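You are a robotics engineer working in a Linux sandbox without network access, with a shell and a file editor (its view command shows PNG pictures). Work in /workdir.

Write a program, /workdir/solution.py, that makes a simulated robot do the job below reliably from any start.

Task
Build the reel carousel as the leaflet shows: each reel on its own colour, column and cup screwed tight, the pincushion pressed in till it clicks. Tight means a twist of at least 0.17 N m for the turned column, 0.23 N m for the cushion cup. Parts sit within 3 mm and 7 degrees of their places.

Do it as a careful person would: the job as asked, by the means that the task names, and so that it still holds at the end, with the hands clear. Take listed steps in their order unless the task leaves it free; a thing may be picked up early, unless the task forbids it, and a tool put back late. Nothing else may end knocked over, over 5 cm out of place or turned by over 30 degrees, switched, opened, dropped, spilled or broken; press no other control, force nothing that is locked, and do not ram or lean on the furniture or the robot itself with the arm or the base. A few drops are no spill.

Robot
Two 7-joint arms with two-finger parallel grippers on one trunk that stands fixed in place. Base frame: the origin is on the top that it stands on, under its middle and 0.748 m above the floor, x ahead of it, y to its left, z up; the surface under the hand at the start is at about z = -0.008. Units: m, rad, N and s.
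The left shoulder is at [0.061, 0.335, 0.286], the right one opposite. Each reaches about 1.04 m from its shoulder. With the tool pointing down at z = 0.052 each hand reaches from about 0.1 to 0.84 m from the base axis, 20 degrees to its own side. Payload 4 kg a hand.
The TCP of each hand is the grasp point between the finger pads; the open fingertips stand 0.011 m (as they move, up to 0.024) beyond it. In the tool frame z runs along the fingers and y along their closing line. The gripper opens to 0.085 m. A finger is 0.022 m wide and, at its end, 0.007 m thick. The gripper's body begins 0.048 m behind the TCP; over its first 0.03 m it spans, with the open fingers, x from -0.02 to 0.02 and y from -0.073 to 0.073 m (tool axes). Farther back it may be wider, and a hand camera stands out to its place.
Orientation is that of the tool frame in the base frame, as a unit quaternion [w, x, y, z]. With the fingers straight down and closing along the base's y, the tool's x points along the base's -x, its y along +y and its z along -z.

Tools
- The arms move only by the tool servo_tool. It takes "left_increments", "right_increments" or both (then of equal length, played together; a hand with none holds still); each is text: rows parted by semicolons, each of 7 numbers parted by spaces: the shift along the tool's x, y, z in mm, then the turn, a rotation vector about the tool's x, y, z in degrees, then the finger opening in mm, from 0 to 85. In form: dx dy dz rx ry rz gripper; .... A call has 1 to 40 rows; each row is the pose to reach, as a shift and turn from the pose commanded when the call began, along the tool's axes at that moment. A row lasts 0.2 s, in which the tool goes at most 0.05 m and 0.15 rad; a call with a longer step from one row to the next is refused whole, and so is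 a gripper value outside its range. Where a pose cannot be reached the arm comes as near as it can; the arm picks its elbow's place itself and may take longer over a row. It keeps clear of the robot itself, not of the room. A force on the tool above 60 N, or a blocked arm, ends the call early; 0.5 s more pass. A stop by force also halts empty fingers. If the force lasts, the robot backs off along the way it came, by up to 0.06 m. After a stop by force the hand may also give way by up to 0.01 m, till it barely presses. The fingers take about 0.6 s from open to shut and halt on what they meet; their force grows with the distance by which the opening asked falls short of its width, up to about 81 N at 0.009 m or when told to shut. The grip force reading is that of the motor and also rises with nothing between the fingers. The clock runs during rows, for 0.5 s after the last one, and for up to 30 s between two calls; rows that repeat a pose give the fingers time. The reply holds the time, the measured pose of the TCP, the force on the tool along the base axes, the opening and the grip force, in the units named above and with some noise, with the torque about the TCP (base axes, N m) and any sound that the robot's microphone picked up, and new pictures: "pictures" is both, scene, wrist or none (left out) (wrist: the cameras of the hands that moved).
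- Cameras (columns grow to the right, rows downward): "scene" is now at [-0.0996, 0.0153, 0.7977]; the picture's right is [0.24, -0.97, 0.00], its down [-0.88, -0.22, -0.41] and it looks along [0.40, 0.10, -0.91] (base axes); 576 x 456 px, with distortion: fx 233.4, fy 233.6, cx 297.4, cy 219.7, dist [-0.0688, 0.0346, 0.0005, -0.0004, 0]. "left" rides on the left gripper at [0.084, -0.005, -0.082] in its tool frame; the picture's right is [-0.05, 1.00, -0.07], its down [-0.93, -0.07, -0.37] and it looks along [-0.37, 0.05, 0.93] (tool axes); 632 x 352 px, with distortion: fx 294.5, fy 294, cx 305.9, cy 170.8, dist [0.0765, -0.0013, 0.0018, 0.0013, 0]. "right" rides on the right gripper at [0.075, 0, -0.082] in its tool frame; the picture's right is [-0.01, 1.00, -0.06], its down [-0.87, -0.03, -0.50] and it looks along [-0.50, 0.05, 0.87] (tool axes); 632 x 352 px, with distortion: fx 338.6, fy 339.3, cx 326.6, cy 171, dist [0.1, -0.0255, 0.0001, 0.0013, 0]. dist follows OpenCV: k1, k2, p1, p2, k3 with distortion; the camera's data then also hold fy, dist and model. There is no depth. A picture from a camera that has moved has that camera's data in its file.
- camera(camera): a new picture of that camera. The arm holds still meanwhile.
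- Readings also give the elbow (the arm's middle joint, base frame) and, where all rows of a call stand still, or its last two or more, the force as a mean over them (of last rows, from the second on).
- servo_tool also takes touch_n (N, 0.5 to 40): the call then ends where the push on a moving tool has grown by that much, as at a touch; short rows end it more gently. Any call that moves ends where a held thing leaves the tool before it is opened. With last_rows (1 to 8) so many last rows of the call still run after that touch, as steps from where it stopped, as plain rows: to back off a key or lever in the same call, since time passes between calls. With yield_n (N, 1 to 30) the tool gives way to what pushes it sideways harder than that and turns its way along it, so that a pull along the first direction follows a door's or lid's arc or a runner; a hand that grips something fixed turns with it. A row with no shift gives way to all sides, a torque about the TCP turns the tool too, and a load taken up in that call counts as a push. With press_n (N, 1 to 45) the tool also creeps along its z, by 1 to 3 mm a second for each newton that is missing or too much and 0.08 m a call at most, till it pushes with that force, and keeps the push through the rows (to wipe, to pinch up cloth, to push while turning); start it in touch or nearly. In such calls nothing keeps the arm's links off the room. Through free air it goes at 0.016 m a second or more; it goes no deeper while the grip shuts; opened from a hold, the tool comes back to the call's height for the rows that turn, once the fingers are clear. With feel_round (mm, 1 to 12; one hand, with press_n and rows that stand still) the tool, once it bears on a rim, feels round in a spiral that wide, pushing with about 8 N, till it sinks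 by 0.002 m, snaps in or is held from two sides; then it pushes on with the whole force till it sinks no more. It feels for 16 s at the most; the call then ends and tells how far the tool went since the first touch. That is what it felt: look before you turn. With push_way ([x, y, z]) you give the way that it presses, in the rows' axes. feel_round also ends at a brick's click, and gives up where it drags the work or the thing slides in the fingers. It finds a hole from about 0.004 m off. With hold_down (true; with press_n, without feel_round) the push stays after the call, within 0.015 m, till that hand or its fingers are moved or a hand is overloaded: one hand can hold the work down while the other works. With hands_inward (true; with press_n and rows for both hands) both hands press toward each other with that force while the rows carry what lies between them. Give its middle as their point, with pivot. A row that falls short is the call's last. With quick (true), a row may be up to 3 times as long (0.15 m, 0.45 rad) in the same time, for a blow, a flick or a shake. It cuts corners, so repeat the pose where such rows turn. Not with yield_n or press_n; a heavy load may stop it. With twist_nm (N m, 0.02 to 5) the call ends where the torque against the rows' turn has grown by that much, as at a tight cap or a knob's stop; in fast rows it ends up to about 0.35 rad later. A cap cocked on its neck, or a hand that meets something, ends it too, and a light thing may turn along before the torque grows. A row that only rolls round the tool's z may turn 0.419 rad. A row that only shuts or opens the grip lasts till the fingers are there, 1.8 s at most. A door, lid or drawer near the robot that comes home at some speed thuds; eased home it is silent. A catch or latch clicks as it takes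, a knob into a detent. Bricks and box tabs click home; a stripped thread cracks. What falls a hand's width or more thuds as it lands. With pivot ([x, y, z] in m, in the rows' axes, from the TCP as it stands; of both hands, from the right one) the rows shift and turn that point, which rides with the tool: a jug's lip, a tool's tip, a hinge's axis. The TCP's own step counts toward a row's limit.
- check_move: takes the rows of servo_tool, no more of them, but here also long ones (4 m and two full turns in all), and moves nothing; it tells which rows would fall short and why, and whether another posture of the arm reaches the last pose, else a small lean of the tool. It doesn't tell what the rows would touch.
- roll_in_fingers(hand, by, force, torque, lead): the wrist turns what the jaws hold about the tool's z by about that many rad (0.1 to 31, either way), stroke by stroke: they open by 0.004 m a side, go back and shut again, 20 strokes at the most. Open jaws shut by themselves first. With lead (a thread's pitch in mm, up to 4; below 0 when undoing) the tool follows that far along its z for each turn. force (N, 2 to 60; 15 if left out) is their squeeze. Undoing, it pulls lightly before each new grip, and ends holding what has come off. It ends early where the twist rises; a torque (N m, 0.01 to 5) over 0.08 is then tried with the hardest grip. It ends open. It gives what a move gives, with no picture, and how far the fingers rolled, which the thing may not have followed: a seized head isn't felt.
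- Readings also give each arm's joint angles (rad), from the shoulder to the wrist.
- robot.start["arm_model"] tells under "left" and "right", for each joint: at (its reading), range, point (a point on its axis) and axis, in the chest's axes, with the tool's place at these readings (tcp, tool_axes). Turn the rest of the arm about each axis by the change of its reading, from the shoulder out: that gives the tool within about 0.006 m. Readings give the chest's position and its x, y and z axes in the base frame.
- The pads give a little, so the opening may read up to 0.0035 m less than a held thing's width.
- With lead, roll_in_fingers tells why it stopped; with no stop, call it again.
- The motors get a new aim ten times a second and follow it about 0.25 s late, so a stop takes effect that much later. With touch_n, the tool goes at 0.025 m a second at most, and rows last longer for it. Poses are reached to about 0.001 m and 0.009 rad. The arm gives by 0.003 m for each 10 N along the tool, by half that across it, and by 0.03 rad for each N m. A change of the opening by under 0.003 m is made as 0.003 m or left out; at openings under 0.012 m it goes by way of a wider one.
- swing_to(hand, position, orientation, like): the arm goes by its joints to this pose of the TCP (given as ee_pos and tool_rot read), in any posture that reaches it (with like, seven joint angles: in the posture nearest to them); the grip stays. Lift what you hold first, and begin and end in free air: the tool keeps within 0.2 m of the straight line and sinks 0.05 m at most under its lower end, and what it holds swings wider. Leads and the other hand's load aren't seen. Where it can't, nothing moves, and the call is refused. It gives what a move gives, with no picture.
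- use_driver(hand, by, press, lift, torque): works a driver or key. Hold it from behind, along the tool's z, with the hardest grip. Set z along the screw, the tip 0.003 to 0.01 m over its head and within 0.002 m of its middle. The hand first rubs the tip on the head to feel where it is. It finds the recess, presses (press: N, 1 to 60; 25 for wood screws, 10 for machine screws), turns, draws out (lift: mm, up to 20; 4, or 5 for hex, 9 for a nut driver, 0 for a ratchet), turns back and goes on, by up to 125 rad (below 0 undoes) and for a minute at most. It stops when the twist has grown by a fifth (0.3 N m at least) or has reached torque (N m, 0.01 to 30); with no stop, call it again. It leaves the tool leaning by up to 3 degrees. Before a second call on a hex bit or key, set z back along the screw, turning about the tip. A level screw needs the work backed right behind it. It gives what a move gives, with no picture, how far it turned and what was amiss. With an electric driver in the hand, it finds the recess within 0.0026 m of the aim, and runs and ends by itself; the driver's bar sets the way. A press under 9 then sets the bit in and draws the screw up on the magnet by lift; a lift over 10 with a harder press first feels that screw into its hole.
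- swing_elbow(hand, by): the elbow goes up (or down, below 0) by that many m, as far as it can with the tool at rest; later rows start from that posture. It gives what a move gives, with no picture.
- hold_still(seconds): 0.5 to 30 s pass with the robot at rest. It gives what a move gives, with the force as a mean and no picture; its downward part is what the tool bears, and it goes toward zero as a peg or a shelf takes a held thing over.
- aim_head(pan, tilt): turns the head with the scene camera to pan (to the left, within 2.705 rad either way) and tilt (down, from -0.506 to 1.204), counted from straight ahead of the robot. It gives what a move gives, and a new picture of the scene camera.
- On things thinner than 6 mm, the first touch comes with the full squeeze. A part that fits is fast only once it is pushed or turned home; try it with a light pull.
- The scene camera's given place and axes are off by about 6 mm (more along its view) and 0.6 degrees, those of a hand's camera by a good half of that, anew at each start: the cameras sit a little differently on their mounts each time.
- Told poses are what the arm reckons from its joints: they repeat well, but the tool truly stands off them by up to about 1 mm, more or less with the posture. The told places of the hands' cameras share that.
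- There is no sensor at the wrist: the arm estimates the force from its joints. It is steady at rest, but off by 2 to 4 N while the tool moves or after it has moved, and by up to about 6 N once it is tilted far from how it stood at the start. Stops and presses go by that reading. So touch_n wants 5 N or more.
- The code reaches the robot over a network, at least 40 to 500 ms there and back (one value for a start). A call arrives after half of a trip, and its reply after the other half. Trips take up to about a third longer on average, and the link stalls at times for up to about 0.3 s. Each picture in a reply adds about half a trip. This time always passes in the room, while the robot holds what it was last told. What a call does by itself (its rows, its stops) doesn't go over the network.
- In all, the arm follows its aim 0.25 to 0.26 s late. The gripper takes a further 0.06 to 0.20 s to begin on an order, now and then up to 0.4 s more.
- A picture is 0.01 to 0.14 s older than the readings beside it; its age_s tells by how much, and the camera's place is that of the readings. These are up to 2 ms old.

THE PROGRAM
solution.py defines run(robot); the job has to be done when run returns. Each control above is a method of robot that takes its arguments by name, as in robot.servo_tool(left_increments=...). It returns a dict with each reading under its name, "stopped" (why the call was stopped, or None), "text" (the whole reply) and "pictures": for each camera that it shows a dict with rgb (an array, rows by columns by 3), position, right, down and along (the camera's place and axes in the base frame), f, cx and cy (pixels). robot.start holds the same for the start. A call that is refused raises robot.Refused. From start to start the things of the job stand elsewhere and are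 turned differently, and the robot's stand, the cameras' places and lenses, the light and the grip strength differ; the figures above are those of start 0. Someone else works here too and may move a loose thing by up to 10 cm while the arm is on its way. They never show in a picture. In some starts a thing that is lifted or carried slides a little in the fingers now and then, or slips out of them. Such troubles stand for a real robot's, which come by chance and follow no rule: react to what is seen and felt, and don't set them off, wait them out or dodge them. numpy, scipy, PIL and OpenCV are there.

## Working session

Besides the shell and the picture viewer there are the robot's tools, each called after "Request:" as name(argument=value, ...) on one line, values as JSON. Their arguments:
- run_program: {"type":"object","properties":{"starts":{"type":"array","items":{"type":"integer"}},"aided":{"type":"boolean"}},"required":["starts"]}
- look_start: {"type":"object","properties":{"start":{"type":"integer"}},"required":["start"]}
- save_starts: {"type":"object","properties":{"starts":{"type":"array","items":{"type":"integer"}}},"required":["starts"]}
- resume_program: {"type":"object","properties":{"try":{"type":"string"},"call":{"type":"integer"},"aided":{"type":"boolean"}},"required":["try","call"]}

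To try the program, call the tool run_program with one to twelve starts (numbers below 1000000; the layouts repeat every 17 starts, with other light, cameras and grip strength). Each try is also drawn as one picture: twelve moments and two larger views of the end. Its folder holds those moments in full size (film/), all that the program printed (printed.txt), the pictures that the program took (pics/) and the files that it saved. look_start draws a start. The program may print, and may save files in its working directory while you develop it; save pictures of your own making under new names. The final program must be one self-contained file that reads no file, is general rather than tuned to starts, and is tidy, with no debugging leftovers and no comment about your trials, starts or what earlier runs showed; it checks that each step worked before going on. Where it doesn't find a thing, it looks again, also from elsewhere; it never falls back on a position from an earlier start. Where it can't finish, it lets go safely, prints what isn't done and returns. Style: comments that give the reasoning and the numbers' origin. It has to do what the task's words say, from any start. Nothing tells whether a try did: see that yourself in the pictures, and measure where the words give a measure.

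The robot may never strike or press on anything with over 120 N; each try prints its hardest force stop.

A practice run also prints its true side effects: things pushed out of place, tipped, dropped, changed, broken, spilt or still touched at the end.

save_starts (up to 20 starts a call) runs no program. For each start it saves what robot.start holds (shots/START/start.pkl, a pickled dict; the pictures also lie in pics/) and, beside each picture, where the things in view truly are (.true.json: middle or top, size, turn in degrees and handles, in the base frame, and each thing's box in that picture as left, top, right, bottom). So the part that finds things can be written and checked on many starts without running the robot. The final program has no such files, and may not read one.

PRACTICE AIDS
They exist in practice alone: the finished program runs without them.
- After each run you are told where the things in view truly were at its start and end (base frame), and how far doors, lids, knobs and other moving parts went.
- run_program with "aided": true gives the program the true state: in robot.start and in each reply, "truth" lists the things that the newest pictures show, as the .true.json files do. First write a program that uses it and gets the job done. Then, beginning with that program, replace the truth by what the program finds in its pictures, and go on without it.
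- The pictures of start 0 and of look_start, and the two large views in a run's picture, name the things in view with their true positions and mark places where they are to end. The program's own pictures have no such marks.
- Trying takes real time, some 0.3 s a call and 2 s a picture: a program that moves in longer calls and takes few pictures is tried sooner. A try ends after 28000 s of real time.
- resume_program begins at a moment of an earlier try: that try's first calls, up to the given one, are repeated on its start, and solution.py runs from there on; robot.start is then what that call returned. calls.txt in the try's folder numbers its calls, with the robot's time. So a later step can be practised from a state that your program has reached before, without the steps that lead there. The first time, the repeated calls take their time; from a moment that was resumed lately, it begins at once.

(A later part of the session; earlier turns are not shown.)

```bash
cd /workdir && cat dev/src/e_fit.py dev/src/f_find.py
```

```text
# ---------------------------------------------------------------- measuring by outlines

def hidden(points, eye, cylinders):
    """Which points have one of the cylinders between them and the eye."""
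    axis, radius, half = cylinders[:, 3:6], cylinders[:, 6], cylinders[:, 7]
    start, ray = points[:, None] - cylinders[:, :3], (eye - points)[:, None]
    height, climb = (start * axis).sum(-1), (ray * axis).sum(-1) + 1e-12
    start, ray = start - height[..., None] * axis, ray - climb[..., None] * axis
    ends = np.clip([(-half - height) / climb, (half - height) / climb], 0, 1)
    first, last = ends.min(0), ends.max(0)
    nearest = np.clip(-(start * ray).sum(-1) / ((ray * ray).sum(-1) + 1e-12), first, last)
    return ((norm(start + nearest[..., None] * ray) < radius) & (first < last)).any(1)


def in_sight(view, part, points, screens):
    """Which of these points on a part's near side are not covered by anything."""
    world = part.world(points)
    return ((norm(world - view.at) < view.sample(view.depth, view.project(world), cv2.INTER_NEAREST))
            & ~hidden(world, view.at, cylinders_of(screens))
            & ~hidden(points, part.local(view.at), part.kind.core))


def edges_seen_from(kind, eye):
    """Points and tangents of the rims, the flanks' contours and the marks that face the eye."""
    points, tangents = [], []

    def ring(centre, radius, shown):
        angles = around(int(np.clip(2.5 * radius, 14, 90)))
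        angles = angles[shown(level(angles))]
        points.append(centre + radius * level(angles))
        tangents.append(level(angles + np.pi / 2))

    def line(start, end):
        points.append(np.linspace(start, end, int(norm(end - start) / 4))[1:-1])
        tangents.append(np.tile(unit(end - start), (len(points[-1]), 1)))

    for x, corners, normals in kind.solids:
        offset = eye - [x, 0, 0]
        # A face is turned to the eye where its outward direction d has n_r * (d . eye) > limit.
        limits = normals[:, 0] * corners[1:, 0] - normals[:, 1] * (offset[2] - corners[1:, 1])
        for k, (radius, z) in enumerate(corners[1:-1]):
            def shown(out):
                below, above = (normals[j, 0] * (out @ offset) > limits[j] for j in (k, k + 1))
                return below | above if normals[k] @ normals[k + 1] < 0.6 else below ^ above
            ring(np.array([x, 0, z]), radius, shown)
        for low, high, normal, limit in zip(corners, corners[1:], normals, limits):
            if abs(limit) < normal[0] * norm(offset[:2]):
                count = int(norm(high - low) / 2.5) + 1
                radii, zs = (low + (high - low) * (np.arange(count)[:, None] + 0.5) / count).T
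                for side in (-1, 1):
                    out = level(bearing(offset) + side * np.arccos(limit / normal[0] / norm(offset[:2])))
                    points.append([x, 0, 0] + radii[:, None] * out + zs[:, None] * UP)
                    tangents.append(np.tile(normal[0] * UP - normal[1] * out, (count, 1)))
    for x, y, radius, z in kind.marks:
        if (eye[2] > z) == (z > 0):
            ring(np.array([x, y, z]), radius, lambda out: slice(None))
    for start, end in zip(kind.frame, np.roll(kind.frame, 1, 0)):
        line(start, end)
        if (eye - start) @ np.cross(UP, end - start) > 0:
            line(start * [1, 1, 0], end * [1, 1, 0])
            line(start, start * [1, 1, 0])
            line(end, end * [1, 1, 0])
    return np.vstack(points), np.vstack(tangents)


class Outline:
    """The edges of a part that one view should show, as points in the part's own frame."""

    def __init__(self, view, part, screens=()):
        points, tangents = edges_seen_from(part.kind, part.local(view.at))
        whole = (~hidden(points, part.local(view.at), part.kind.core)).sum()
        seen = in_sight(view, part, points, screens)
        self.view, self.points, self.share = view, points[seen], seen.sum() / max(whole, 1)
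        self.pixels = view.project(part.world(self.points))
        along = unit(view.project(part.world(self.points + 0.1 * tangents[seen])) - self.pixels)
        self.normals = along[:, ::-1] * [1, -1]

    def match(self, pixels=None):
        """1 where the picture has an edge of the right direction all along, 0 by chance."""
        x, y = self.normals.T
        grain = self.view.sample(self.view.grain, self.pixels if pixels is None else pixels)
        return (grain * np.c_[x * x - y * y, 2 * x * y]).sum((-1, -2)) / max(len(x), 1)

    def snap(self, reach):
        """Finds the edge across each point, within about reach pixels, and how sure it is."""
        steps = np.arange(-reach - 1, reach + 1.01, 0.25)
        values = self.view.sample(self.view.image, self.pixels[:, None]
                                  + steps[:, None] * self.normals[:, None], cv2.INTER_CUBIC)
        slope, steps = norm(values[:, 4:] - values[:, :-4]), steps[2:-2]
        peaks = (slope[:, 1:-1] >= slope[:, :-2]) & (slope[:, 1:-1] > slope[:, 2:])
        best = (peaks * slope[:, 1:-1] * np.exp(-(steps[1:-1] / reach) ** 2)).argmax(1)
        rows = np.arange(len(best))
        before, top, after = (slope[rows, best + k] for k in range(3))
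        offsets = steps[best + 1] + 0.125 * (after - before) / np.maximum(2 * top - before - after, 1e-3)
        self.weights = peaks[rows, best] * top / np.hypot(top, 3 * self.view.noise)
        self.found = self.pixels + np.clip(offsets, -9, 9)[:, None] * self.normals

    def misfit(self, part):
        apart = self.view.project(part.world(self.points)) - self.found
        return (apart * self.normals).sum(1) * self.weights


def adjust(views, build, count, screens=(), reaches=(3, 2, 1.5)):
    """Least squares on the edges. build makes the part from count unknowns, each of which
    is zero give or take one."""
    unknowns = np.zeros(count)
    for reach in reaches:
        outlines = [Outline(view, build(unknowns), screens) for view in views]
        for outline in outlines:
            outline.snap(reach)

        def misfit(values):
            part = build(values)
            return np.concatenate([outline.misfit(part) for outline in outlines])

        start, now = misfit(unknowns), np.zeros(count)
        slopes = np.column_stack([(misfit(unknowns + step) - start) / 0.01 for step in 0.01 * np.eye(count)])
        for _ in range(6):
            # Edges are good to about half a pixel; one far off belongs to something else.
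            weights = 1 / (1 + ((start + slopes @ now) / (reach / 4)) ** 2) / 0.5**2
            now = -np.linalg.solve(slopes.T * weights @ slopes + np.eye(count),
                                   slopes.T * weights @ start + unknowns)
        unknowns = unknowns + now
    return build(unknowns)


def fit(view, part, freedom, screens=()):
    """The part moved onto its edges. Each row of freedom is a likely shift and turn."""
    def build(unknowns):
        change = unknowns @ freedom
        return part.moved(change[:3], turn_by(change[3:]))

    return adjust([view], build, len(freedom), screens)


def slide(view, part, shifts, screens=(), doubts=0):
    """The part shifted to where its outline matches best, and that match less the doubt
    that goes with the shift."""
    outline = Outline(view, part, screens)
    matches = outline.match(view.project(np.float32(part.world(outline.points) + shifts[:, None]))) - doubts
    return part.moved(shifts[matches.argmax()]), matches.max()


def best_of(results):
    return max(results, key=lambda result: result[1])


def disc_of(radius, step, axes=np.eye(3)[:2]):
    """A grid of shifts in the plane of two axes."""
    count = int(radius / step)
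    grid = step * (np.indices((2 * count + 1,) * 2).reshape(2, -1).T - count)
    return grid[norm(grid) <= radius] @ axes


def spread(shifts, way, lengths):
    """Each of the shifts with each of these lengths (mm) along a way."""
    return (shifts[:, None] + np.outer(lengths, way) * MM).reshape(-1, 3)


def calibrate(sightings):
    """The base and each camera's correction, from each one's (view, base as fitted there) pairs.

    The hands' poses are known, so views from different sides and distances tell apart a
    camera's place on its hand, the base's place and the kit's size.
    """
    outlines = [[Outline(view, base) for view, base in pairs] for pairs in sightings]
    for outline in sum(outlines, []):
        outline.snap(1.5)
    first = max(sightings, key=len)[0][1]
    # A camera's data are off by about 4 mm (more along its view) and 0.4 degrees, and in each
    # view the arm stands up to 1 mm off where it reckons to be.
    likely = np.array([0.003, 0.003, 0.006] + [0.006] * 3 + [0.0005] * 3 * max(map(len, outlines)))

    def build(unknowns):
        base = Part(BASE, first.foot + 0.03 * unknowns[:3], turn_z(first.yaw + 0.1 * unknowns[3]),
                    first.size * (1 + 0.08 * unknowns[4]))
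        return base, unknowns[5:].reshape(len(outlines), -1) * likely

    def misfit(unknowns):
        base, errors = build(unknowns)
        rows = [unknowns]
        for own, error in zip(outlines, errors):
            for outline, shift in zip(own, error[6:].reshape(-1, 3)):
                outline.view.correct(error[:6])
                # An edge point counts as good to a pixel, and for less the farther off it is.
                rows.append(np.arcsinh(2 * outline.misfit(base.moved(shift))) / 2)
        return np.concatenate(rows)

    base, errors = build(least_squares(misfit, np.zeros(5 + len(likely) * len(outlines))).x)
    return base, errors[:, :6]


# ---------------------------------------------------------------- finding

# Ranges of log(red / green), log(blue / green) and log(lightness), all less the table's.
MATERIALS = {"wood": [(0.2, 0.56), (-1.2, -0.13), (-0.95, 0.8)],
             "brown": [(0.16, 0.7), (-0.42, 0.08), (-2.5, -0.5)],
             "red": [(0.52, 2.5), (-0.05, 0.7), (-1.5, 0.3)],
             "steel": [(0.055, 0.26), (-0.1, 0.3), (-0.75, 0.9)]}
# Threads in the same terms; a painted disc is about twice as far from grey.
GREY = np.array([0.14, 0.02])
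THREADS = {"red": (0.62, -0.05, -0.75), "blue": (0.03, 0.34, -0.7), "green": (-0.13, -0.24, -0.75),
           "white": (0.14, 0.01, -0.05), "purple": (0.32, 0.29, -0.7), "black": (0.13, 0.01, -0.9)}
# Rows of likely shift and turn for a part that stands on a known level.
ON_LEVEL = np.diag([0.004, 0.004, 0, 0, 0, 0.1])[[0, 1, 5]]


def likeness(view, material):
    """For each pixel, 0 to 1: how much it looks like the material. Thread has any colour."""
    if material == "thread":
        return np.float32(1 - view.table)
    low, high = np.array(MATERIALS[material]).T
    inside = np.minimum(view.colour - low, high - view.colour) / [0.06, 0.08, 0.25]
    return np.float32(np.clip(inside.min(-1) + 0.5, 0, 1))


def stances(kind, size, fallen):
    """For each way that the part can stand or lie, that stance in all turns that matter."""
    if kind is HOLDER:
        return [[resting(kind, size, 0, yaw / 2) for yaw in around(45)]]
    return [[resting(kind, size, tilt, yaw) for yaw in around(36 if tilt and len(kind.blobs) > 1 else 1)]
            for tilt in kind.tilts[:None if fallen else 1]]


def blob_spots(part):
    """The material, points that should show it and points round them that should not."""
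    material, blobs = part.kind.material, part.kind.blobs
    if len(blobs) == 1 and not part.plumb:
        half = part.kind.height / 2
        blobs = np.array([(0, half, (half + part.kind.radius) / 2)])
        material = "thread" if part.kind is REEL else material
    centres = part.world(np.c_[blobs[:, 0], 0 * blobs[:, 0], blobs[:, 1]])[:, None]
    radii = blobs[:, 2, None, None] * part.size
    spokes = level(around(12 if len(blobs) == 1 else 6) + bearing(part.axes[:, 1]))
    inside = (centres + np.maximum(0.6 * radii, radii - 5 * MM) * spokes).reshape(-1, 3)
    outside = (centres + (radii + 6 * MM) * spokes).reshape(-1, 3)
    beyond = (norm((outside - centres)[..., :2]) > radii[:, 0] + 5 * MM).all(0)
    return material, inside, outside[beyond]


def bareness(view, part):
    """For each of the part's blobs, the share of it where the picture shows the table."""
    spots = view.project(blob_spots(part)[1])
    return view.sample(view.table, spots).reshape(len(part.kind.blobs), -1).mean(1)


def candidates(view, models, places, unclaimed):
    """The places and turns at which the picture's colours suit the part best."""
    shade = likeness(view, blob_spots(models[0])[0]) * unclaimed
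    # Round a part there is little but table, and above all no more of its own material.
    clutter = 0.55 * shade + np.float32(0.25) * (unclaimed > view.table)

    def shown(spots, shifts, image=shade):
        return view.sample(image, view.project(np.float32(spots + shifts[:, None]))).mean(1)

    if len(models) > 1:
        middle = blob_spots(models[0])[1].mean(0) * UP
        places = places[shown(middle + 2 * MM * level(around(3)), places) > 0.5]
    scores = np.zeros((len(models), len(places)))
    for score, model in zip(scores, models):
        _, inside, outside = blob_spots(model)
        score[:] = shown(inside, places)
        likely = score > 0.55
        score[likely] -= shown(outside, places[likely], clutter)
    found = []
    while len(found) < 8 and scores.max(initial=0) > 0.55:
        turn, place = np.unravel_index(scores.argmax(), scores.shape)
        found.append((models[turn].moved(places[place]), scores[turn, place]))
        scores[:, norm(places - places[place]) < max(models[0].kind.radius, 15) * MM] = 0
    return found


def settle(view, part, radius, turns=(0,), screens=()):
    """The part moved, on its level, onto the best outline within radius and among turns."""
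    step = max(norm(part.middle - view.at) / view.lens["f"], radius / 12)
    shifts = disc_of(max(radius, 2 * step), step)
    best = best_of(slide(view, part.turned(turn), shifts, screens) for turn in turns)[0]
    if part.kind is SHELF:
        best = turn_to_pegs(view, fit(view, best, ON_LEVEL, screens), screens)
    return fit(view, best, ON_LEVEL, screens)


def turn_to_pegs(view, shelf, screens):
    """The shelf turned so that its dark pegs lie on the darkest spots of their circle."""
    turns = around(120)
    points = shelf.world(PEGS[0] * level(turns) + 13 * UP)
    pixels = view.project(points)
    shown = view.shows(pixels) & ~hidden(points, view.at, cylinders_of(screens))
    light = view.sample(view.light, pixels)
    darkness = shown * (np.average(light, weights=shown + 1e-6) - light)
    darkness = ndimage.gaussian_filter1d(darkness, 2, mode="wrap").reshape(2, -1).sum(0)
    return max((shelf.turned(turns[darkness.argmax()] + more) for more in np.arange(-0.2, 0.21, 0.02)),
               key=lambda turned: Outline(view, turned, screens).match())


def unknown_turns(part):
    """The turns that a part's colours leave open."""
    if part.kind is BASE:
        return around(12) / 6
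    if part.kind is HOLDER:
        return [-0.03, 0, 0.03]
    if part.plumb:
        return [0]
    if part.kind in (COLUMN, DOWEL):
        return [half + turn for half in (0, np.pi) for turn in (-0.14, -0.07, 0, 0.07, 0.14)]
    return around(24)


def detect(view, kind, size, places, screens=(), fallen=False):
    """(part, outline match, colour score) for whatever looks like this kind at these places."""
    found, unclaimed = [], view.clear.copy()
    for other in screens:
        view.cover(other.balls()[:, :3], unclaimed)
    for models in stances(kind, size, fallen):
        for guess, score in candidates(view, models, places, unclaimed):
            doubt = 0.004 + size * (0.1 * kind.height + 0.2 * kind.blobs[:, 0].max())
            part = settle(view, guess, doubt, unknown_turns(guess), screens)
            outline = Outline(view, part, screens)
            # The holder also matches a slot or two off, but then one end is over bare table.
            if outline.share > 0.75 and not (kind is HOLDER and bareness(view, part).max() > 0.4):
                found.append((part, outline.match(), score))
    return found


def thread_colours(view, reel, screens=()):
    """Samples of the thread on the side of a reel that faces the camera."""
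    out = np.tile(level(around(24)), (5, 1))
    points = 15.3 * out + np.repeat([9, 15, 21, 27, 33], 24)[:, None] * UP
    points = points[(unit(reel.local(view.at) - points) * out).sum(1) > 0.25]
    return view.sample(view.colour, view.project(reel.world(points[in_sight(view, reel, points, screens)])))


def disc_colours(view, base, screens=()):
    """The six discs' colours, brought to the threads' paler scale; nan for one that is hidden.

    They are taken near the rims, which stand out from under the reels.
    """
    colours = np.full((len(HOLES), 3), np.nan)
    for colour, hole in zip(colours, HOLES):
        points = hole + 18 * level(around(24)) + 22 * UP
        points = points[in_sight(view, base, points, screens)]
        if len(points) > 4:
            colour[:] = np.median(view.sample(view.colour, view.project(base.world(points))), 0)
    return np.c_[GREY + (colours[:, :2] - GREY) * 0.43, colours[:, 2] - 0.35]


def unlikeness(colours, names):
    """A table of how far each colour is from each of these threads'."""
    apart = (np.array(colours)[:, None] - [THREADS[name] for name in names]) / [0.1, 0.1, 0.3]
    return (apart**2).sum(-1)


def name_colours(colours, names):
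    """For each colour a different one of these threads' names."""
    return [names[k] for k in linear_sum_assignment(unlikeness(colours, names))[1]]


def stands_apart(part, known):
    return cylinder_gap(np.r_[part.middle, 0][None], cylinders_of(known)) > 2 * MM


def new_edges(view, known):
    """The picture's edge directions as complex numbers, without those of the known parts."""
    fresh = view.clear.copy()
    for part in known:
        outline = Outline(view, part, [other for other in known if other is not part])
        along = 3 * outline.normals[:, ::-1] * [1, -1]
        strokes = np.stack([outline.pixels - along, outline.pixels + along], 1)
        cv2.polylines(fresh, np.int32(strokes.round()), False, 0, 2)
    return (view.grain[..., 0] + 1j * view.grain[..., 1]) * fresh


def guess_poses(view, kind, size, anchors, known):
    """The part in every attitude near each anchor, wherever new edges suit it best."""
    # A dowel or a reel is the same either way up. The steps move a part's ends by 3 mm.
    last = {DOWEL: 90, REEL: 90, SHELF: 60}.get(kind, 180)
    models = [resting(kind, size, tilt, yaw) for tilt in np.radians(np.arange(0, last + 1, 15))
              for yaw in around(int(kind.height * np.sin(tilt)) + 1)]
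    border, guesses = 70, []
    edges = np.pad(new_edges(view, known), border)
    for anchor in anchors:
        pixel = (anchor - view.at) @ view.axes[:, 2] / view.lens["f"]
        steps = np.int32(disc_of(min(0.042 / pixel, border), 2, np.eye(2)))
        for model in models:
            part = model.moved(anchor - model.middle)
            outline = Outline(view, part)
            if outline.share > 0.6:
                some = slice(0, None, len(outline.points) // 48 + 1)
                spots = np.int32(outline.pixels[some].round()) + border
                found = edges.take((steps @ [1, edges.shape[1]])[:, None] + spots @ [1, edges.shape[1]])
                matches = (found @ np.complex64(outline.normals[some] @ [1, -1j]) ** 2).real / len(spots)
                guesses.append((part.moved(view.axes[:, :2] @ steps[matches.argmax()] * pixel), matches.max()))
    return [part for part, _ in sorted(guesses, key=lambda guess: -guess[1])[:200]]


def triangulate(views, guesses, known):
    """The pose that suits two views best, from guesses made in the first, and its match."""
    edges = [new_edges(view, known) for view in views]

    def agreement(part):
        matches, (material, spots, _) = [], blob_spots(part)
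        for view, fresh in zip(views, edges):
            outline = Outline(view, part, known)
            found = fresh[tuple(np.int32(outline.pixels.round()).T[::-1])]
            match = (found @ (outline.normals @ [1, -1j]) ** 2).real / max(len(found), 1)
            matches.append(match * min(outline.share / 0.5, 1))
        # Edges alone are often matched by chance, or by things that are not of the kit.
        alike = np.mean([view.sample(likeness(view, material), view.project(spots)) for view in views])
        return min(matches) * min(alike / 0.5, 1) * stands_apart(part, known)

    def at_its_depth(part):
        ray = unit(part.middle - views[0].at)
        across = unit(np.cross(ray, views[1].at - views[0].at))
        shifts = spread(np.outer([-1.5, 0, 1.5], across) * MM, ray, np.arange(-42, 43, 1.5))
        return slide(views[1], part, shifts)[0]

    def fitted(part):
        def build(unknowns):
            return part.moved(0.006 * unknowns[:3], turn_by(part.axes[:, :2] @ unknowns[3:] * 0.2))

        return adjust(views, build, 5, known, (4, 3, 2, 1.5))

    parts = [fitted(part) for part in sorted(map(at_its_depth, guesses), key=agreement)[-12:]]
    return best_of([(part, agreement(part)) for part in parts] + [(None, 0)])


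def come_to_rest(part, known, floor):
    """The part with its least sure measures, tilt and height, set right by what it rests on."""
    for tilt in part.kind.tilts[abs(part.kind.tilts - part.tilt) < 0.12]:
        across = level(bearing(part.axis) + np.pi / 2)
        part = part.moved(np.zeros(3), turn_by(across * (tilt - part.tilt)))
    tops = [row[2] + row[7] for row in cylinders_of(known) if norm((part.middle - row[:3])[:2]) < row[6]]
    sink = min(part.bottom - np.r_[floor, tops], key=abs)
    return part.moved(-sink * UP) if abs(sink) < 4 * MM else part


def dowels_in(holder):
    return [Part(DOWEL, holder.point(x, 0, 6), np.eye(3), holder.size) for x in SLOTS]
```

```bash
cd /workdir && cat dev/src/g_room.py dev/src/h_arm.py
```

```text
# ---------------------------------------------------------------- the room

class Room:
    """Walls, and whatever stands on the table without being a known part of the kit.

    A sight line that ends on bare table is empty, so each picture carves free space out of
    a stack of level grids.
    """

    CELL = 0.005
    LOW = np.array([-0.25, -1.3])
    SHAPE = (250, 540)
    # Floors of the layers; the last value is above the leaflets, the tallest things here.
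    LEVELS = np.array([0, 0.02, 0.04, 0.065, 0.09, 0.12, 0.16, 0.2, 0.25, 0.3])
    CARVED = 7

    def __init__(self):
        self.cells = np.float32(self.LOW + self.CELL * np.moveaxis(np.indices(self.SHAPE), 0, -1))
        self.free = np.zeros((len(self.LEVELS) - 1,) + self.SHAPE, bool)
        self.unexplained = np.ones(self.SHAPE, np.uint8)
        self.floor = -0.005
        self.walls, self.top, self.distances = [], None, None

    def carve(self, view, reach, erode):
        table = cv2.erode(view.table, np.ones((erode, erode), np.uint8))
        box = self.index(view.at[:2] + np.array([[-reach, -reach], [reach, reach]]))
        window = slice(*box[0]), slice(*box[1])
        cells = self.cells[window]
        for free, height in zip(self.free, self.LEVELS[:self.CARVED]):
            points = np.dstack([cells, np.full(cells.shape[:2], self.floor + height, np.float32)])
            free[window] |= view.sample(table, view.project(points)) > 0

    def index(self, points):
        index = np.int32((points[..., :2] - self.LOW) / self.CELL + 0.5)
        return tuple(np.moveaxis(np.clip(index, 0, np.subtract(self.SHAPE, 1)), -1, 0))

    def find_walls(self):
        """The table's front edge gives its axes; walls stand along its other edges."""
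        seen = ndimage.binary_opening(self.free[0], np.ones((7, 7)))
        labels = ndimage.label(seen)[0]
        large = np.bincount(labels.ravel()) * self.CELL**2 > 0.008
        points = self.cells[seen & large[labels]]
        hull = cv2.approxPolyDP(cv2.convexHull(points), 0.008, True)[:, 0]
        edges = np.roll(hull, -1, 0) - hull
        middles = hull + edges / 2
        at_front = (middles[:, 0] < 0.25) & (middles[:, 0] > self.LOW[0] + 0.02)
        edge = edges[(np.abs(edges[:, 1]) * at_front).argmax()]
        along = unit(edge) * np.sign(edge[1])
        back = np.array([along[1], -along[0]])
        self.walls = [(way, (points @ way).max()) for way in (along, -along, back)]
        self.top = self.cells @ back > (points @ back).min()
        for way, limit in self.walls:
            self.top &= self.cells @ way < limit

    def explain(self, middle, radius):
        """Notes that a known thing, and its shadow, hides the table here."""
        row, column = self.index(middle)
        cv2.circle(self.unexplained, (int(column), int(row)), int((radius + 0.016) / self.CELL), 0, -1)

    def rebuild(self):
        """Works out the distance to foreign things in each layer."""
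        taken = ndimage.binary_opening(self.top & ~self.free[0] & self.unexplained, np.ones((4, 4)))
        # What hides the table right up to the back is a leaflet; it rises by 1.4 in 1.
        bare = ndimage.binary_opening(self.top & ~taken, np.ones((4, 4)))
        hidden = np.cumsum(bare[::-1], 0)[::-1] == 0
        ramp = 1.5 * self.CELL * np.cumsum(hidden & self.top, 0)
        # Its upper corners, like the windmill's sails, stand out beyond the footprint.
        ramp = np.maximum(ramp, ndimage.maximum_filter1d(ramp, 15, 1) - 0.06)
        things = taken & ~hidden
        apart = cv2.distanceTransform(np.uint8(~things), cv2.DIST_L2, 3) * self.CELL
        self.distances = []
        for layer, (free, height) in enumerate(zip(self.free, self.LEVELS)):
            full = ramp > height
            if layer < self.CARVED:
                full |= apart <= min(height, 0.04)
            self.distances.append(cv2.distanceTransform(np.uint8(free | ~full), cv2.DIST_L2, 5))
        self.distances = np.stack(self.distances, -1) * self.CELL

    def wall_gap(self, balls):
        return min((limit - balls[:, :2] @ way - balls[:, 3]).min() for way, limit in self.walls)

    def thing_gap(self, balls):
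        above = np.maximum(balls[:, 2:3] - self.floor - self.LEVELS[1:], 0)
        return (np.hypot(self.distances[self.index(balls)], above).min(1) - balls[:, 3]).min()


# ---------------------------------------------------------------- moving

class Link:
    """The robot and its newest readings."""

    def __init__(self, robot):
        self.robot, self.readings, self.clicks = robot, robot.start, 0

    def call(self, control, **arguments):
        try:
            reply = getattr(self.robot, control)(**arguments)
        except self.robot.Refused as refusal:
            raise Trouble(f"{control} was refused: {refusal}") from None
        self.clicks += any(sound in str(reply.get("heard")) for sound in ("snap", "click"))
        if "left_ee_pos" in reply:
            self.readings = reply
        return reply


class Arm:
    """One arm: its readings, its camera's calibration and what it holds."""

    # A little under a row's limits, as rows count from the commanded pose, not the measured one.
    ROW_SHIFT, ROW_TURN = 0.044, 0.135

    def __init__(self, link, hand):
        self.link, self.hand = link, hand
        self.opening = min(self.width, WIDE_OPEN)
        self.correction = np.zeros(6)
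        picture = link.robot.start["pictures"][hand]
        self.lens_at = (picture["position"] - self.at) @ self.axes
        self.lens_axes = self.axes.T @ np.c_[picture["right"], picture["down"], picture["along"]]
        self.load = None

    def reading(self, name):
        return np.array(self.link.readings[f"{self.hand}_{name}"])

    @property
    def at(self):
        return self.reading("ee_pos")

    @property
    def axes(self):
        return Rotation.from_quat(np.roll(self.reading("tool_rot"), -1)).as_matrix()

    @property
    def width(self):
        return float(self.reading("width"))

    @property
    def pose(self):
        x, y, z = self.axes.T
        return Pose(self.at, np.arctan2(y[0], -y[1]), np.arctan2(-x[2], -z[2]))

    def balls(self):
        elbow, wrist = self.reading("elbow"), self.pose.wrist
        return np.vstack([stand_balls(self.hand), rod(SHOULDER[self.hand], elbow, 0.06, 10),
                          rod(elbow, wrist, 0.055, 8),
                          placed(hand_balls(min(self.width, WIDE_OPEN)), self.at, self.axes)])

    def rows(self, rows, **options):
        """Plays rows of shift and rotation vector in the tool's axes, at the present opening."""
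        text = ";".join(" ".join(f"{value:.3f}" for value in
                                 (*np.divide(row[:3], MM), *np.degrees(row[3:]), self.opening / MM))
                        for row in rows)
        reply = self.link.call("servo_tool", **{f"{self.hand}_increments": text}, **options)
        for line in reply["text"].splitlines():
            if "out of reach" in line:
                raise Trouble(line)
        return reply

    def play(self, poses, rest=0, **options):
        """Goes through poses that lie a row apart; returns why it was stopped, or None."""
        poses = list(poses) + [poses[-1]] * rest
        for first in range(0, len(poses), 40):
            at, axes = self.at, self.axes
            rows = [np.r_[(pose.at - at) @ axes, Rotation.from_matrix(axes.T @ pose.axes).as_rotvec()]
                    for pose in poses[first:first + 40]]
            stopped = self.rows(rows, **options)["stopped"]
            if stopped:
                return stopped
        return None

    def straight(self, goal, step=ROW_SHIFT, **options):
        start = self.pose
        turn, tip = wrap(goal.heading - start.heading), goal.lean - start.lean
        count = int(max(norm(goal.at - start.at) / step, np.hypot(turn, tip) / self.ROW_TURN)) + 1
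        return self.play([Pose(start.at + (goal.at - start.at) * f, start.heading + turn * f,
                               start.lean + tip * f) for f in np.arange(1, count + 1) / count],
                         **options)

    def roll(self, angle, lead=0.0, step=0.4, rest=0, **options):
        """Turns about the tool's z, clockwise as seen from the wrist, sinking by lead a turn."""
        turns = np.r_[np.linspace(0, angle, int(abs(angle) / step) + 2)[1:], [angle] * rest]
        return self.rows([(0, 0, lead * turn / (2 * np.pi), 0, 0, turn) for turn in turns],
                         **options)["stopped"]

    def grip(self, opening, rise=0.0):
        self.opening = float(np.clip(opening, 0, WIDE_OPEN))
        self.rows([(*rise * UP @ self.axes, 0, 0, 0)])

    def polar(self, pose):
        """The wrist's distance and bearing from the shoulder, the height, the roll and the lean.

        The roll is the heading counted from the arm's own bearing, so between two such poses
        the wrist never has to go through the end of its range.
        """
        reach = pose.wrist - SHOULDER[self.hand]
        return np.array([norm(reach[:2]), bearing(reach), pose.at[2],
                         wrap(pose.heading - bearing(reach)), pose.lean])

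    def sweep(self, start, goal):
        """Poses a row apart between two polar ones, with the wrist on an arc round the shoulder."""
        def plain(radius, swing, height, roll, lean):
            at = radius * level(swing) - WRIST_TO_TCP * np.sin(lean) * level(swing + roll)
            return Pose(np.r_[(SHOULDER[self.hand] + at)[:2], height], swing + roll, lean)

        count = 1
        while True:
            poses = [plain(*values) for values in np.linspace(start, goal, count + 1)]
            excess = max(max(norm(b.at - a.at) / self.ROW_SHIFT,
                             np.hypot(b.heading - a.heading, b.lean - a.lean) / self.ROW_TURN)
                         for a, b in zip(poses, poses[1:]))
            if excess <= 1:
                return poses[1:] if excess > 0.02 else []
            count = max(count + 1, int(count * excess))


class Mover:
    """Plans and makes the arms' moves through free air."""

    ROOMY = 0.022

    def __init__(self, link, room, parts):
        self.link, self.room, self.parts = link, room, parts
        self.arms = {hand: Arm(link, hand) for hand in SIDE}
        self.dice = np.random.default_rng(0)

    def other(self, arm):
        return next(other for other in self.arms.values() if other is not arm)

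    def rest_pose(self, arm):
        """High over the other arm's work, and swung outward as far as the wall allows."""
        for swing in np.radians(np.arange(75, -40, -10)) * SIDE[arm.hand]:
            at = SHOULDER[arm.hand] * [1, 1, 0] + 0.38 * level(swing) + 0.46 * UP
            pose = Pose(at, swing, 0.0)
            if self.room.wall_gap(placed(hand_balls(WIDE_OPEN), at, pose.axes)) > 0.04:
                break
        return pose

    def gauge(self, arm, opening, load=None, skip=(), alone=False):
        """A function that gives the least gap round the arm at a pose; far below 0 out of reach.

        The other arm is taken to be at rest, or where it is if this one moves alone.
        """
        other = self.other(arm)
        if alone:
            body = other.balls()
        else:
            rest = self.rest_pose(other)
            elbow = posture(other.hand, rest)[0]
            body = np.vstack([stand_balls(other.hand), rod(SHOULDER[other.hand], elbow, 0.06, 10),
                              rod(elbow, rest.wrist, 0.055, 8), rod(rest.wrist, rest.at, 0.08, 6)])
        body = np.vstack([body, MAST])
        stand = stand_balls(arm.hand)
        own = hand_balls(opening)
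        own = np.vstack([own, load.balls()]) if load else own
        cylinders = cylinders_of(part for part in self.parts if part not in skip)
        # The fingertips and the load may come right down to the table; the rest may not.
        bulky = own[:, 3] > 0.01

        def least_gap(pose):
            elbow, slack = posture(arm.hand, pose)
            if slack < 0.1:
                return slack - 0.2
            hand = placed(own, pose.at, pose.axes)
            upper = rod(SHOULDER[arm.hand], elbow, 0.05, 9)
            whole = np.vstack([hand, upper[3:], rod(elbow, pose.wrist, 0.06, 6)])
            # What no picture has shown to be empty is only likely to be in the way.
            foreign = self.room.thing_gap(whole) + 0.004
            return min(self.room.wall_gap(whole), max(foreign, 0.2 * foreign),
                       cylinder_gap(hand, cylinders), gap(whole, body),
                       gap(hand, np.vstack([stand, upper])),
                       (hand[bulky, 2] - hand[bulky, 3]).min() - self.room.floor)

        return least_gap

    def route(self, arm, goal, gauge):
        """Up, across and down; if no height leaves room, the two corners are moved by trial."""
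        ends = np.array([arm.polar(arm.pose), arm.polar(goal)])
        tight = [(gauge(pose), pose.at) for pose in (arm.pose, goal)]

        def spare(pose):
            # Near its ends a route cannot be roomier than the ends are themselves.
            return gauge(pose) - min([self.ROOMY] + [least - 0.004 + 0.15 * norm((pose.at - at)[:2])
                                                     for least, at in tight if norm((pose.at - at)[:2]) < 0.12])

        # 0.16 m takes the fingers over any loose part, also one that has been moved unseen.
        usual = min(ends[:, 2].max(), 0.16)
        heights = np.r_[np.arange(usual, 0.48, 0.035), np.arange(usual, ends[:, 2].min() - 0.035, -0.035)[1:]]
        best, best_corners, most = None, ends, -np.inf
        for trial in range(400):
            if trial < len(heights):
                corners = ends.copy()
                corners[:, 2] = np.maximum(ends[:, 2], heights[trial])
            else:
                between = ends[0] + (ends[1] - ends[0]) * np.sort(self.dice.random((2, 1)), 0)
                corners = self.dice.normal(best_corners if trial % 2 else between + [0, 0, 0.05, 0, 0],
                                           self.dice.random((2, 1)) * [0.1, 0.25, 0.1, 0.7, 0.3])
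            stops, least = [ends[0], *corners, ends[1]], np.inf
            poses = [pose for a, b in zip(stops, stops[1:]) for pose in arm.sweep(a, b)]
            for k in self.dice.permutation(len(poses)):
                least = min(least, spare(poses[k]))
                if least < most:
                    break
            if least >= 0:
                return poses or [goal]
            if least > most:
                best, best_corners, most = poses, corners, least
        if most < 0.004 - self.ROOMY:
            raise NoWay(f"the {arm.hand} hand finds no free way")
        return best

    def follow(self, arm, goal, rest, alone):
        gauge = self.gauge(arm, max(arm.opening, min(arm.width, WIDE_OPEN)), arm.load, alone=alone)
        poses = self.route(arm, goal, gauge) + [goal] * rest
        # The plans count on the elbow being up, but the arm lets it drift out as the wrist
        # rolls. Next to a wall it is therefore checked every few rows.
        leg = 8 if self.room.wall_gap(stand_balls(arm.hand)) < 0.3 else 40
        for first in range(0, len(poses), leg):
            stopped = arm.play(poses[first:first + leg])
            if stopped:
                raise Trouble(f"the {arm.hand} hand was stopped on its way: {stopped}")
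            off = posture(arm.hand, arm.pose)[0] - arm.reading("elbow")
            if norm(off) > (0.05 if self.room.wall_gap(arm.balls()) < 0.06 else 0.16):
                self.link.call("swing_elbow", hand=arm.hand, by=max(float(off[2]), 0.01))

    def unwind_shoulder(self, arm, alone):
        """Joints 1 and 3 can wind up against each other when the upper arm passes upright.

        With the upper arm upright again, they are turned back while the hand all but stands.
        """
        side, shoulder, swing = SIDE[arm.hand], SHOULDER[arm.hand], arm.polar(arm.pose)[1]
        leaning_out = (posture(arm.hand, arm.pose)[0] - shoulder) @ level(swing) > 0.03
        if leaning_out and abs(arm.reading("joint angles")[0] + side * swing) > np.pi / 2:
            swing = side * np.clip(side * swing, -1, side * self.rest_pose(arm).heading)
            self.follow(arm, Pose(shoulder * [1, 1, 0] + 0.316 * level(swing) + 0.36 * UP, swing, 0.0), 0, alone)
            for share in (1 / 3, 1 / 2, 1):
                joints = arm.reading("joint angles")
                joints[:3] += share * ([-side * swing, 0.03, 0] - joints[:3])
                self.link.call("swing_to", hand=arm.hand, position=arm.at.tolist(),
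                               orientation=arm.reading("tool_rot").tolist(), like=joints.tolist())

    def travel(self, arm, goal, rest=0, alone=False):
        if not alone:
            self.park(self.other(arm))
        self.unwind_shoulder(arm, alone)
        self.follow(arm, goal, rest, alone)

    def leave_start(self):
        """Brings the arms to rest from the start, where a wrist may be near its roll's end."""
        for arm in sorted(self.arms.values(), key=lambda arm: -arm.at[1] * SIDE[arm.hand]):
            roll, pose = arm.reading("joint angles")[6], arm.pose
            excess = SIDE[arm.hand] * (roll - np.clip(roll, -1.5, 1.5))
            if excess * arm.polar(pose)[3] > 0:
                arm.straight(pose._replace(heading=pose.heading + excess))
            self.park(arm)

    def park(self, arm):
        rest = self.rest_pose(arm)
        if norm(arm.at - rest.at) > 0.06:
            self.travel(arm, rest, alone=True)
```

```bash
cd /workdir && cat dev/src/i_eyes.py
```

```text
# ---------------------------------------------------------------- keeping track

# In the order in which they are told apart: what is found is left out of the next search.
KIT = {HOLDER: 1, SHELF: 1, REEL: 6, COLUMN: 1, CUSHION: 1, CUP: 1, DOWEL: 6, THIMBLE: 2}
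ANY_HEIGHT = np.diag([0.01, 0.01, 0.01, 0, 0, 0.1])[[0, 1, 2, 5]]


class Eyes:
    """Takes the pictures and keeps the list of parts true to them."""

    def __init__(self, link, room, mover, parts):
        self.link, self.room, self.mover, self.parts = link, room, mover, parts
        self.tints, self.stations, self.fallen = {}, [], set()
        self.base, self.discs, self.arm = None, None, None
        for middle in (np.zeros(3), *SHOULDER.values()):
            room.explain(middle, 0.06)

    def view(self, camera, reply):
        arm = self.mover.arms.get(camera)
        view = View(reply["pictures"][camera], arm.correction if arm else np.zeros(6))
        view.cover_balls(np.vstack([MAST] + [stand_balls(camera) if other is arm else other.balls()
                                             for other in self.mover.arms.values()]))
        if arm:
            view.cover_fingers(arm.at, arm.axes, min(arm.width, WIDE_OPEN), 1.5 * MM)
            self.stations.append(view.at)
            self.arm = arm
        view.find_table(self.tints.get(camera))
        self.tints.setdefault(camera, view.table_tint)
        return view

    def picture(self, arm):
        return self.view(arm.hand, self.link.call("camera", camera=arm.hand))

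    def overview(self, reply):
        view = self.view("scene", reply)
        self.room.carve(view, 2.0, 2)
        self.room.find_walls()
        self.room.rebuild()
        return view

    def turn_head(self, pan):
        return self.overview(self.link.call("aim_head", pan=pan, tilt=1.1))

    def look_at(self, target, distance, arm=None, wish=None):
        """A view of the target: steep, cheap to reach and from a new side, or as wished.

        A wish is the hand's roll and lean, and how far off the picture's middle the target is.
        """
        options = []
        for arm in [arm] if arm else self.mover.arms.values():
            own, now = bearing(target - SHOULDER[arm.hand]), arm.pose
            rolled = wrap(now.heading - bearing(now.wrist - SHOULDER[arm.hand]))
            for roll, lean in product(np.arange(-2.5, 2.6, 0.5), np.arange(-1.05, 0.8, 0.35)):
                axes = Pose(target, own + roll, lean).axes
                for side, farther in product((0, -0.4, 0.4), (1, 1.25, 1.6)):
                    ray = axes @ arm.lens_axes @ unit(np.array([side, -0.1, 1]))
                    eye = target - farther * distance * ray
                    pose = Pose(eye - axes @ arm.lens_at, own + roll, lean)
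                    if wish:
                        cost = np.abs(np.subtract((roll, lean, side), wish)) @ [1, 4, 1]
                    else:
                        cost = (4 * (1 + ray[2]) + abs(side) + 0.5 * abs(lean) + 0.15 * abs(roll - rolled)
                                + 2 * norm(pose.at - now.at) + 3 * bool(arm.load)
                                + (norm(eye - self.stations[-4:]) < 0.4 * distance).sum())
                    if ray[2] < -0.5 and pose.at[2] > self.room.floor + 0.12:
                        options.append((cost + 3 * farther, arm, pose, eye))
        gauges = {arm: self.mover.gauge(arm, WIDE_OPEN, arm.load) for arm in self.mover.arms.values()}
        body = np.vstack([MAST, *map(stand_balls, SIDE)])
        barred = []
        for _, arm, pose, eye in sorted(options, key=lambda option: option[0]):
            if len(barred) > 5 or any(norm(eye - other) < 0.08 for other in barred):
                continue
            if gauges[arm](pose) > 0.02 and gap(rod(eye, target, 0.01, 14)[:-1], body) > 0:
                if not arm.load:
                    arm.opening = WIDE_OPEN
                try:
                    self.mover.travel(arm, pose, rest=1)
                    return self.picture(arm)
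                except NoWay:
                    barred.append(eye)
        raise NoWay("no camera can get a look at the place")

    def places(self, view, reach=0.56):
        """A fine grid over the stretch of table that the view shows well."""
        places = disc_of(min(reach, 0.9), 3 * MM) + [*view.at[:2], self.room.floor]
        rays = view.at - places
        places = places[(norm(rays) < np.minimum(reach, 1.8 * rays[:, 2]))
                        & self.room.top[self.room.index(places)]]
        return places[view.shows(view.project(places[:, None] + 0.01 * UP))[:, 0]]

    def spot_base(self):
        """The base as the head sees it, or a hand if the robot hides it from the head."""
        ahead = self.link.robot.start["head pan, tilt"][0]
        for view in chain(map(self.turn_head, (ahead, ahead - 0.6, ahead + 0.6)),
                          self.survey(0.5 * level(ahead), lambda cells: ~self.room.free[0][cells])):
            places = self.places(view, 1.3)
            # The kit's size varies by some 8 %.
            found = [result for size in np.arange(0.91, 1.11, 0.03) * MM
                     for result in detect(view, BASE, size, places)]
            base, match, _ = best_of(found + [(None, 0, 0)])
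            if match > 0.5:
                return base
        raise Trouble("the base is not to be seen")

    def go_round(self, arm, base):
        """Up to five very different views of the base, each with the base fitted to it alone."""
        sightings = []
        for distance, roll, lean, side in [(0.27, 2, 0, 0.4), (0.26, 1, -0.7, -0.4), (0.36, 0, 0.35, 0.4),
                                           (0.26, -1, -0.7, 0.4), (0.27, -2, 0, -0.4)]:
            with suppress(NoWay):
                view = self.look_at(base.middle, distance, arm, (roll, lean, side))
                guesses = [base.moved((base.middle - view.at) * k) for k in np.arange(-0.09, 0.1, 0.015)]
                guess = best_of(slide(view, guess, disc_of(0.03, 0.002)) for guess in guesses)[0]
                seen = fit(view, fit(view, guess, ANY_HEIGHT), ANY_HEIGHT)
                if Outline(view, seen).match() > 0.5:
                    sightings.append((view, seen))
        return sightings

    def get_ready(self):
        """Finds the base, calibrates both hands' cameras and takes stock of the parts."""
        self.parts[:] = [self.spot_base()]
        self.update_room()
        sightings = [self.go_round(arm, self.parts[0]) for arm in self.mover.arms.values()]
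        if max(map(len, sightings)) < 4:
            raise Trouble("the hands' cameras don't see enough of the base")
        base, corrections = calibrate(sightings)
        views = [view for view, _ in sum(sightings, [])]
        if min(Outline(view, base).match() for view in views) < 0.6:
            raise Trouble("the views of the base don't agree")
        for arm, correction in zip(self.mover.arms.values(), corrections):
            arm.correction = correction
        self.base, self.parts[:], self.room.floor = base, [base], base.foot[2]
        colours = np.nanmedian([disc_colours(view, base) for view in views], 0)
        self.discs = name_colours(colours, list(THREADS))
        for view in reversed(views):
            self.notice(view)

    def update_room(self):
        for row in cylinders_of(self.parts):
            self.room.explain(row[:3], max(row[6], row[7] * norm(row[3:5])))
        self.room.rebuild()

    def others(self, part):
        loads = [arm.load.carried(arm.at, arm.axes) for arm in self.mover.arms.values() if arm.load]
        return [other for other in self.parts if other is not part] + loads

    def missing(self, kind):
        return KIT[kind] - sum(part.kind is kind for part in self.others(None))

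    def loose(self, *kinds):
        return [part for part in self.parts if part.kind in kinds and not part.seated]

    def forget(self, part):
        """The holder and the dowels in it are found, and doubted, as one."""
        group = self.loose(HOLDER) + [dowel for dowel in self.loose(DOWEL) if dowel.plumb]
        gone = group if part in group else [part]
        self.parts[:] = [other for other in self.parts if other not in gone]

    def notice(self, view):
        """Forgets the parts that have gone from their places, and adds those that are new."""
        for holder in self.loose(HOLDER):
            if norm(holder.middle - view.at) < 0.5 and bareness(view, holder).max() > 0.6:
                self.forget(holder)
        for part in self.loose(*KIT):
            screens = self.others(part)
            if norm(part.middle - view.at) > 0.5 or Outline(view, part, screens).share < 0.7:
                continue
            match = slide(view, part, disc_of(0.004, 0.001), screens)[1]
            if match < 0.2 and bareness(view, part).mean() > 0.6:
                self.forget(part)
            elif part.kind is REEL and match > 0.5:
                part.thread.extend(thread_colours(view, part, screens))
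        wanted = [kind for kind in KIT if self.missing(kind) > 0]
        places = self.places(view) if wanted else None
        for kind in wanted:
            if kind is not DOWEL or DOWEL in self.fallen:
                self.admit(view, detect(view, kind, self.base.size, places, self.others(None),
                                        kind in self.fallen))
        self.room.carve(view, 0.5, 3)
        self.update_room()

    def admit(self, view, found):
        for part, match, score in sorted(found, key=lambda result: -result[1] ** 2 * result[2]):
            # A thimble mirrors the table, so its outline is the faintest.
            sure = match * score > (0.33 if part.kind in (THIMBLE, COLUMN, HOLDER) else 0.42)
            if sure and stands_apart(part, self.parts) and self.missing(part.kind) > 0:
                self.add(view, part)

    def add(self, view, part):
        if part.kind is REEL:
            part.thread = list(thread_colours(view, part, self.parts))
        part.doubtful = part.tilt > 0.01 and not (part.kind in (DOWEL, REEL) and abs(part.axis[2]) < 0.01)
        self.parts.append(part)
        if part.kind is HOLDER:
            # The dowels that are not elsewhere are in the slots that show them best.
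            self.forget(part)
            dowels = sorted(dowels_in(part), key=lambda dowel: -Outline(view, dowel, [part]).match())
            self.parts += [part] + dowels[:self.missing(DOWEL)]

    def survey(self, focus, promise=lambda cells: 1):
        """Yields views of the table, from the focus outward, where its cells promise most."""
        cells = self.room.cells[::6, ::6][(self.room.top & (self.room.distances[..., 5] > 0))[::6, ::6]]
        cells = np.c_[cells, np.full(len(cells), self.room.floor)]
        cells = cells[np.minimum(*(norm(cells - shoulder) for shoulder in SHOULDER.values())) < 0.8]
        nearness = np.exp(-(norm(cells[:, None] - cells) / 0.1) ** 2)
        hope = promise(self.room.index(cells)) / (1 + (norm((cells - focus)[:, :2]) / 0.3) ** 3)
        for _ in range(14):
            best = (nearness @ hope).argmax()
            hope *= 1 - 0.7 * nearness[best]
            with suppress(NoWay):
                view = self.look_at(cells[best], 0.36)
                # A part counts as seen only with all of it in the picture.
                whole = view.shows(view.project(cells[:, None] + 0.04 * level(around(6)) + 0.02 * UP))
                hope[whole.all(1) & (norm(cells - view.at) < 0.52)] *= 0.06
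                yield view

    def search(self, kinds, focus):
        """Looks over the table till no part of these kinds is missing; tells whether it got there."""
        views = self.survey(focus)
        while any(map(self.missing, kinds)):
            view = next(views, None)
            if view is None:
                return False
            self.notice(view)
        return True

    def confirm(self, view, part):
        """Measures a loose part anew in a close view; forgets it if it isn't there."""
        screens = self.others(part)
        near = settle(view, part, 0.003, [0], screens)
        far = settle(view, part, 0.01, unknown_turns(part), screens)
        # A chance match has to be much better than that at the known place to count.
        seen, match = best_of((pose, Outline(view, pose, screens).match() - doubt)
                              for pose, doubt in ((near, 0), (far, 0.1)))
        if match > (0.33 if part.kind is THIMBLE else 0.42):
            part.become(seen)
        else:
            self.forget(part)
        self.notice(view)
        if part not in self.parts:
            raise Trouble(f"the {part.kind.name} is not where it was")

    def rummage(self, kind, focus, seats):
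        """Looks for a fallen part, also on and against the others, where it may lie anyhow.

        Its height is not known there, so two views have to agree on it.
        """
        wanted, sightings = self.missing(kind), []
        for _ in range(3):
            view = self.look_at(focus, 0.28)
            self.sight_base(view)
            self.notice(view)
            if self.missing(kind) < wanted:
                return
            anchors = []
            for point in np.vstack([part.balls()[:, :3] for part in self.parts]):
                point[2] = max(point[2], self.room.floor + 0.015) + kind.radius * MM / 2
                if (norm((point - focus)[:2]) < 0.16 and view.shows(view.project(point[None]))[0]
                        and all(norm((point - other) * [1, 1, 1.5]) > 0.055 for other in anchors)):
                    anchors.append(point)
            guesses = guess_poses(view, kind, self.base.size, anchors, self.parts)
            slots = [dowel for holder in self.loose(HOLDER) for dowel in dowels_in(holder) if kind is DOWEL]
            guesses += [slide(view, seat, spread(disc_of(0.002, MM), UP, range(16)), self.parts)[0]
                        for seat in seats + slots]
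            sightings.append((view, guesses))
            part, match = best_of([(None, 0)] + [triangulate([first, second], guesses, self.parts)
                                                 for (first, guesses), (second, _) in permutations(sightings, 2)
                                                 if view in (first, second)])
            if match > 0.44:
                self.add(view, come_to_rest(part, self.parts, self.room.floor))
                return

    def shift_base(self, seen):
        """What sits on the base goes along with it."""
        for part in self.parts:
            if part.seated:
                part.become(part.held(self.base.foot, self.base.axes).carried(seen.foot, seen.axes))
        self.base.become(seen)

    def sight_base(self, view):
        """Measures the base anew, if enough of it shows."""
        screens = self.others(self.base)
        if Outline(view, self.base, screens).share > 0.15:
            seen = settle(view, self.base, 0.008, np.arange(-0.12, 0.13, 0.04), screens)
            if Outline(view, seen, screens).match() < 0.55:
                self.find_base()
                raise Trouble("the base was not where it had been")
            self.shift_base(seen)

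    def find_base(self):
        """Finds the base after it may have been moved or turned far."""
        base, before, screens = self.base, copy(self.base), [part for part in self.parts if part.seated]
        for _ in range(3):
            view, results = self.look_at(base.middle, 0.34, self.arm), []
            for turn in unknown_turns(base):
                self.shift_base(before.turned(turn))
                results.append(slide(view, base, disc_of(0.11, 0.0025), screens))
            self.shift_base(best_of(results)[0])
            self.shift_base(settle(view, base, 0.004, [-0.04, 0, 0.04], screens))
            if Outline(view, base, screens).match() < 0.5:
                self.shift_base(before)
            elif Outline(view, base).share > 0.7:
                self.update_room()
                # Its outline is the same after each sixth of a turn; the colours tell which.
                apart = unlikeness(disc_colours(view, base, self.others(base)), self.discs)
                sixth = np.argmin([np.nansum(np.sqrt(np.roll(apart, -k, 0).diagonal())) for k in range(6)])
                return self.shift_base(base.turned(around(6)[sixth]))
        raise Trouble("the base is not to be seen")

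    def sight_seated(self, view, part, seat):
        """The part as it shows on or over its seat; None if it isn't there."""
        screens = self.others(part)
        if part.kind is SHELF:
            seat = turn_to_pegs(view, seat, screens)
        shifts = spread(disc_of(0.002, MM), UP, range(-2, 30))
        seen, match = slide(view, seat, shifts, screens, 0.12 * (shifts[:, 2] > 2.5 * MM))
        return fit(view, seen, ANY_HEIGHT * [[0.02], [0.02], [0.05], [1]], screens) if match > 0.35 else None

    def sight_load(self, view, arm):
        """Measures how the held part sits in the fingers.

        The jaws centre it, so it can only have slid along the pads, and most likely downward.
        """
        part, ahead = arm.load.carried(arm.at, arm.axes), level(arm.pose.heading)
        if Outline(view, part, self.parts).share > 0.3:
            shifts = disc_of(0.012, 0.0007, [ahead, UP])
            doubts = (np.minimum(50 * norm(shifts), 0.12) + 20 * abs(shifts @ ahead)
                      + np.maximum(40 * shifts[:, 2], -4 * shifts[:, 2]))
            part = slide(view, part, shifts, self.parts, doubts)[0]
        freedom = np.array([[*ahead * 0.1 * MM, 0, 0, 0], [0, 0, 0, *part.axis * 0.05]])
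        part = fit(view, part, freedom, self.parts)
        arm.load.become(part.held(arm.at, arm.axes))
        if part.kind is REEL:
            arm.load.thread.extend(thread_colours(view, part, self.parts))
```

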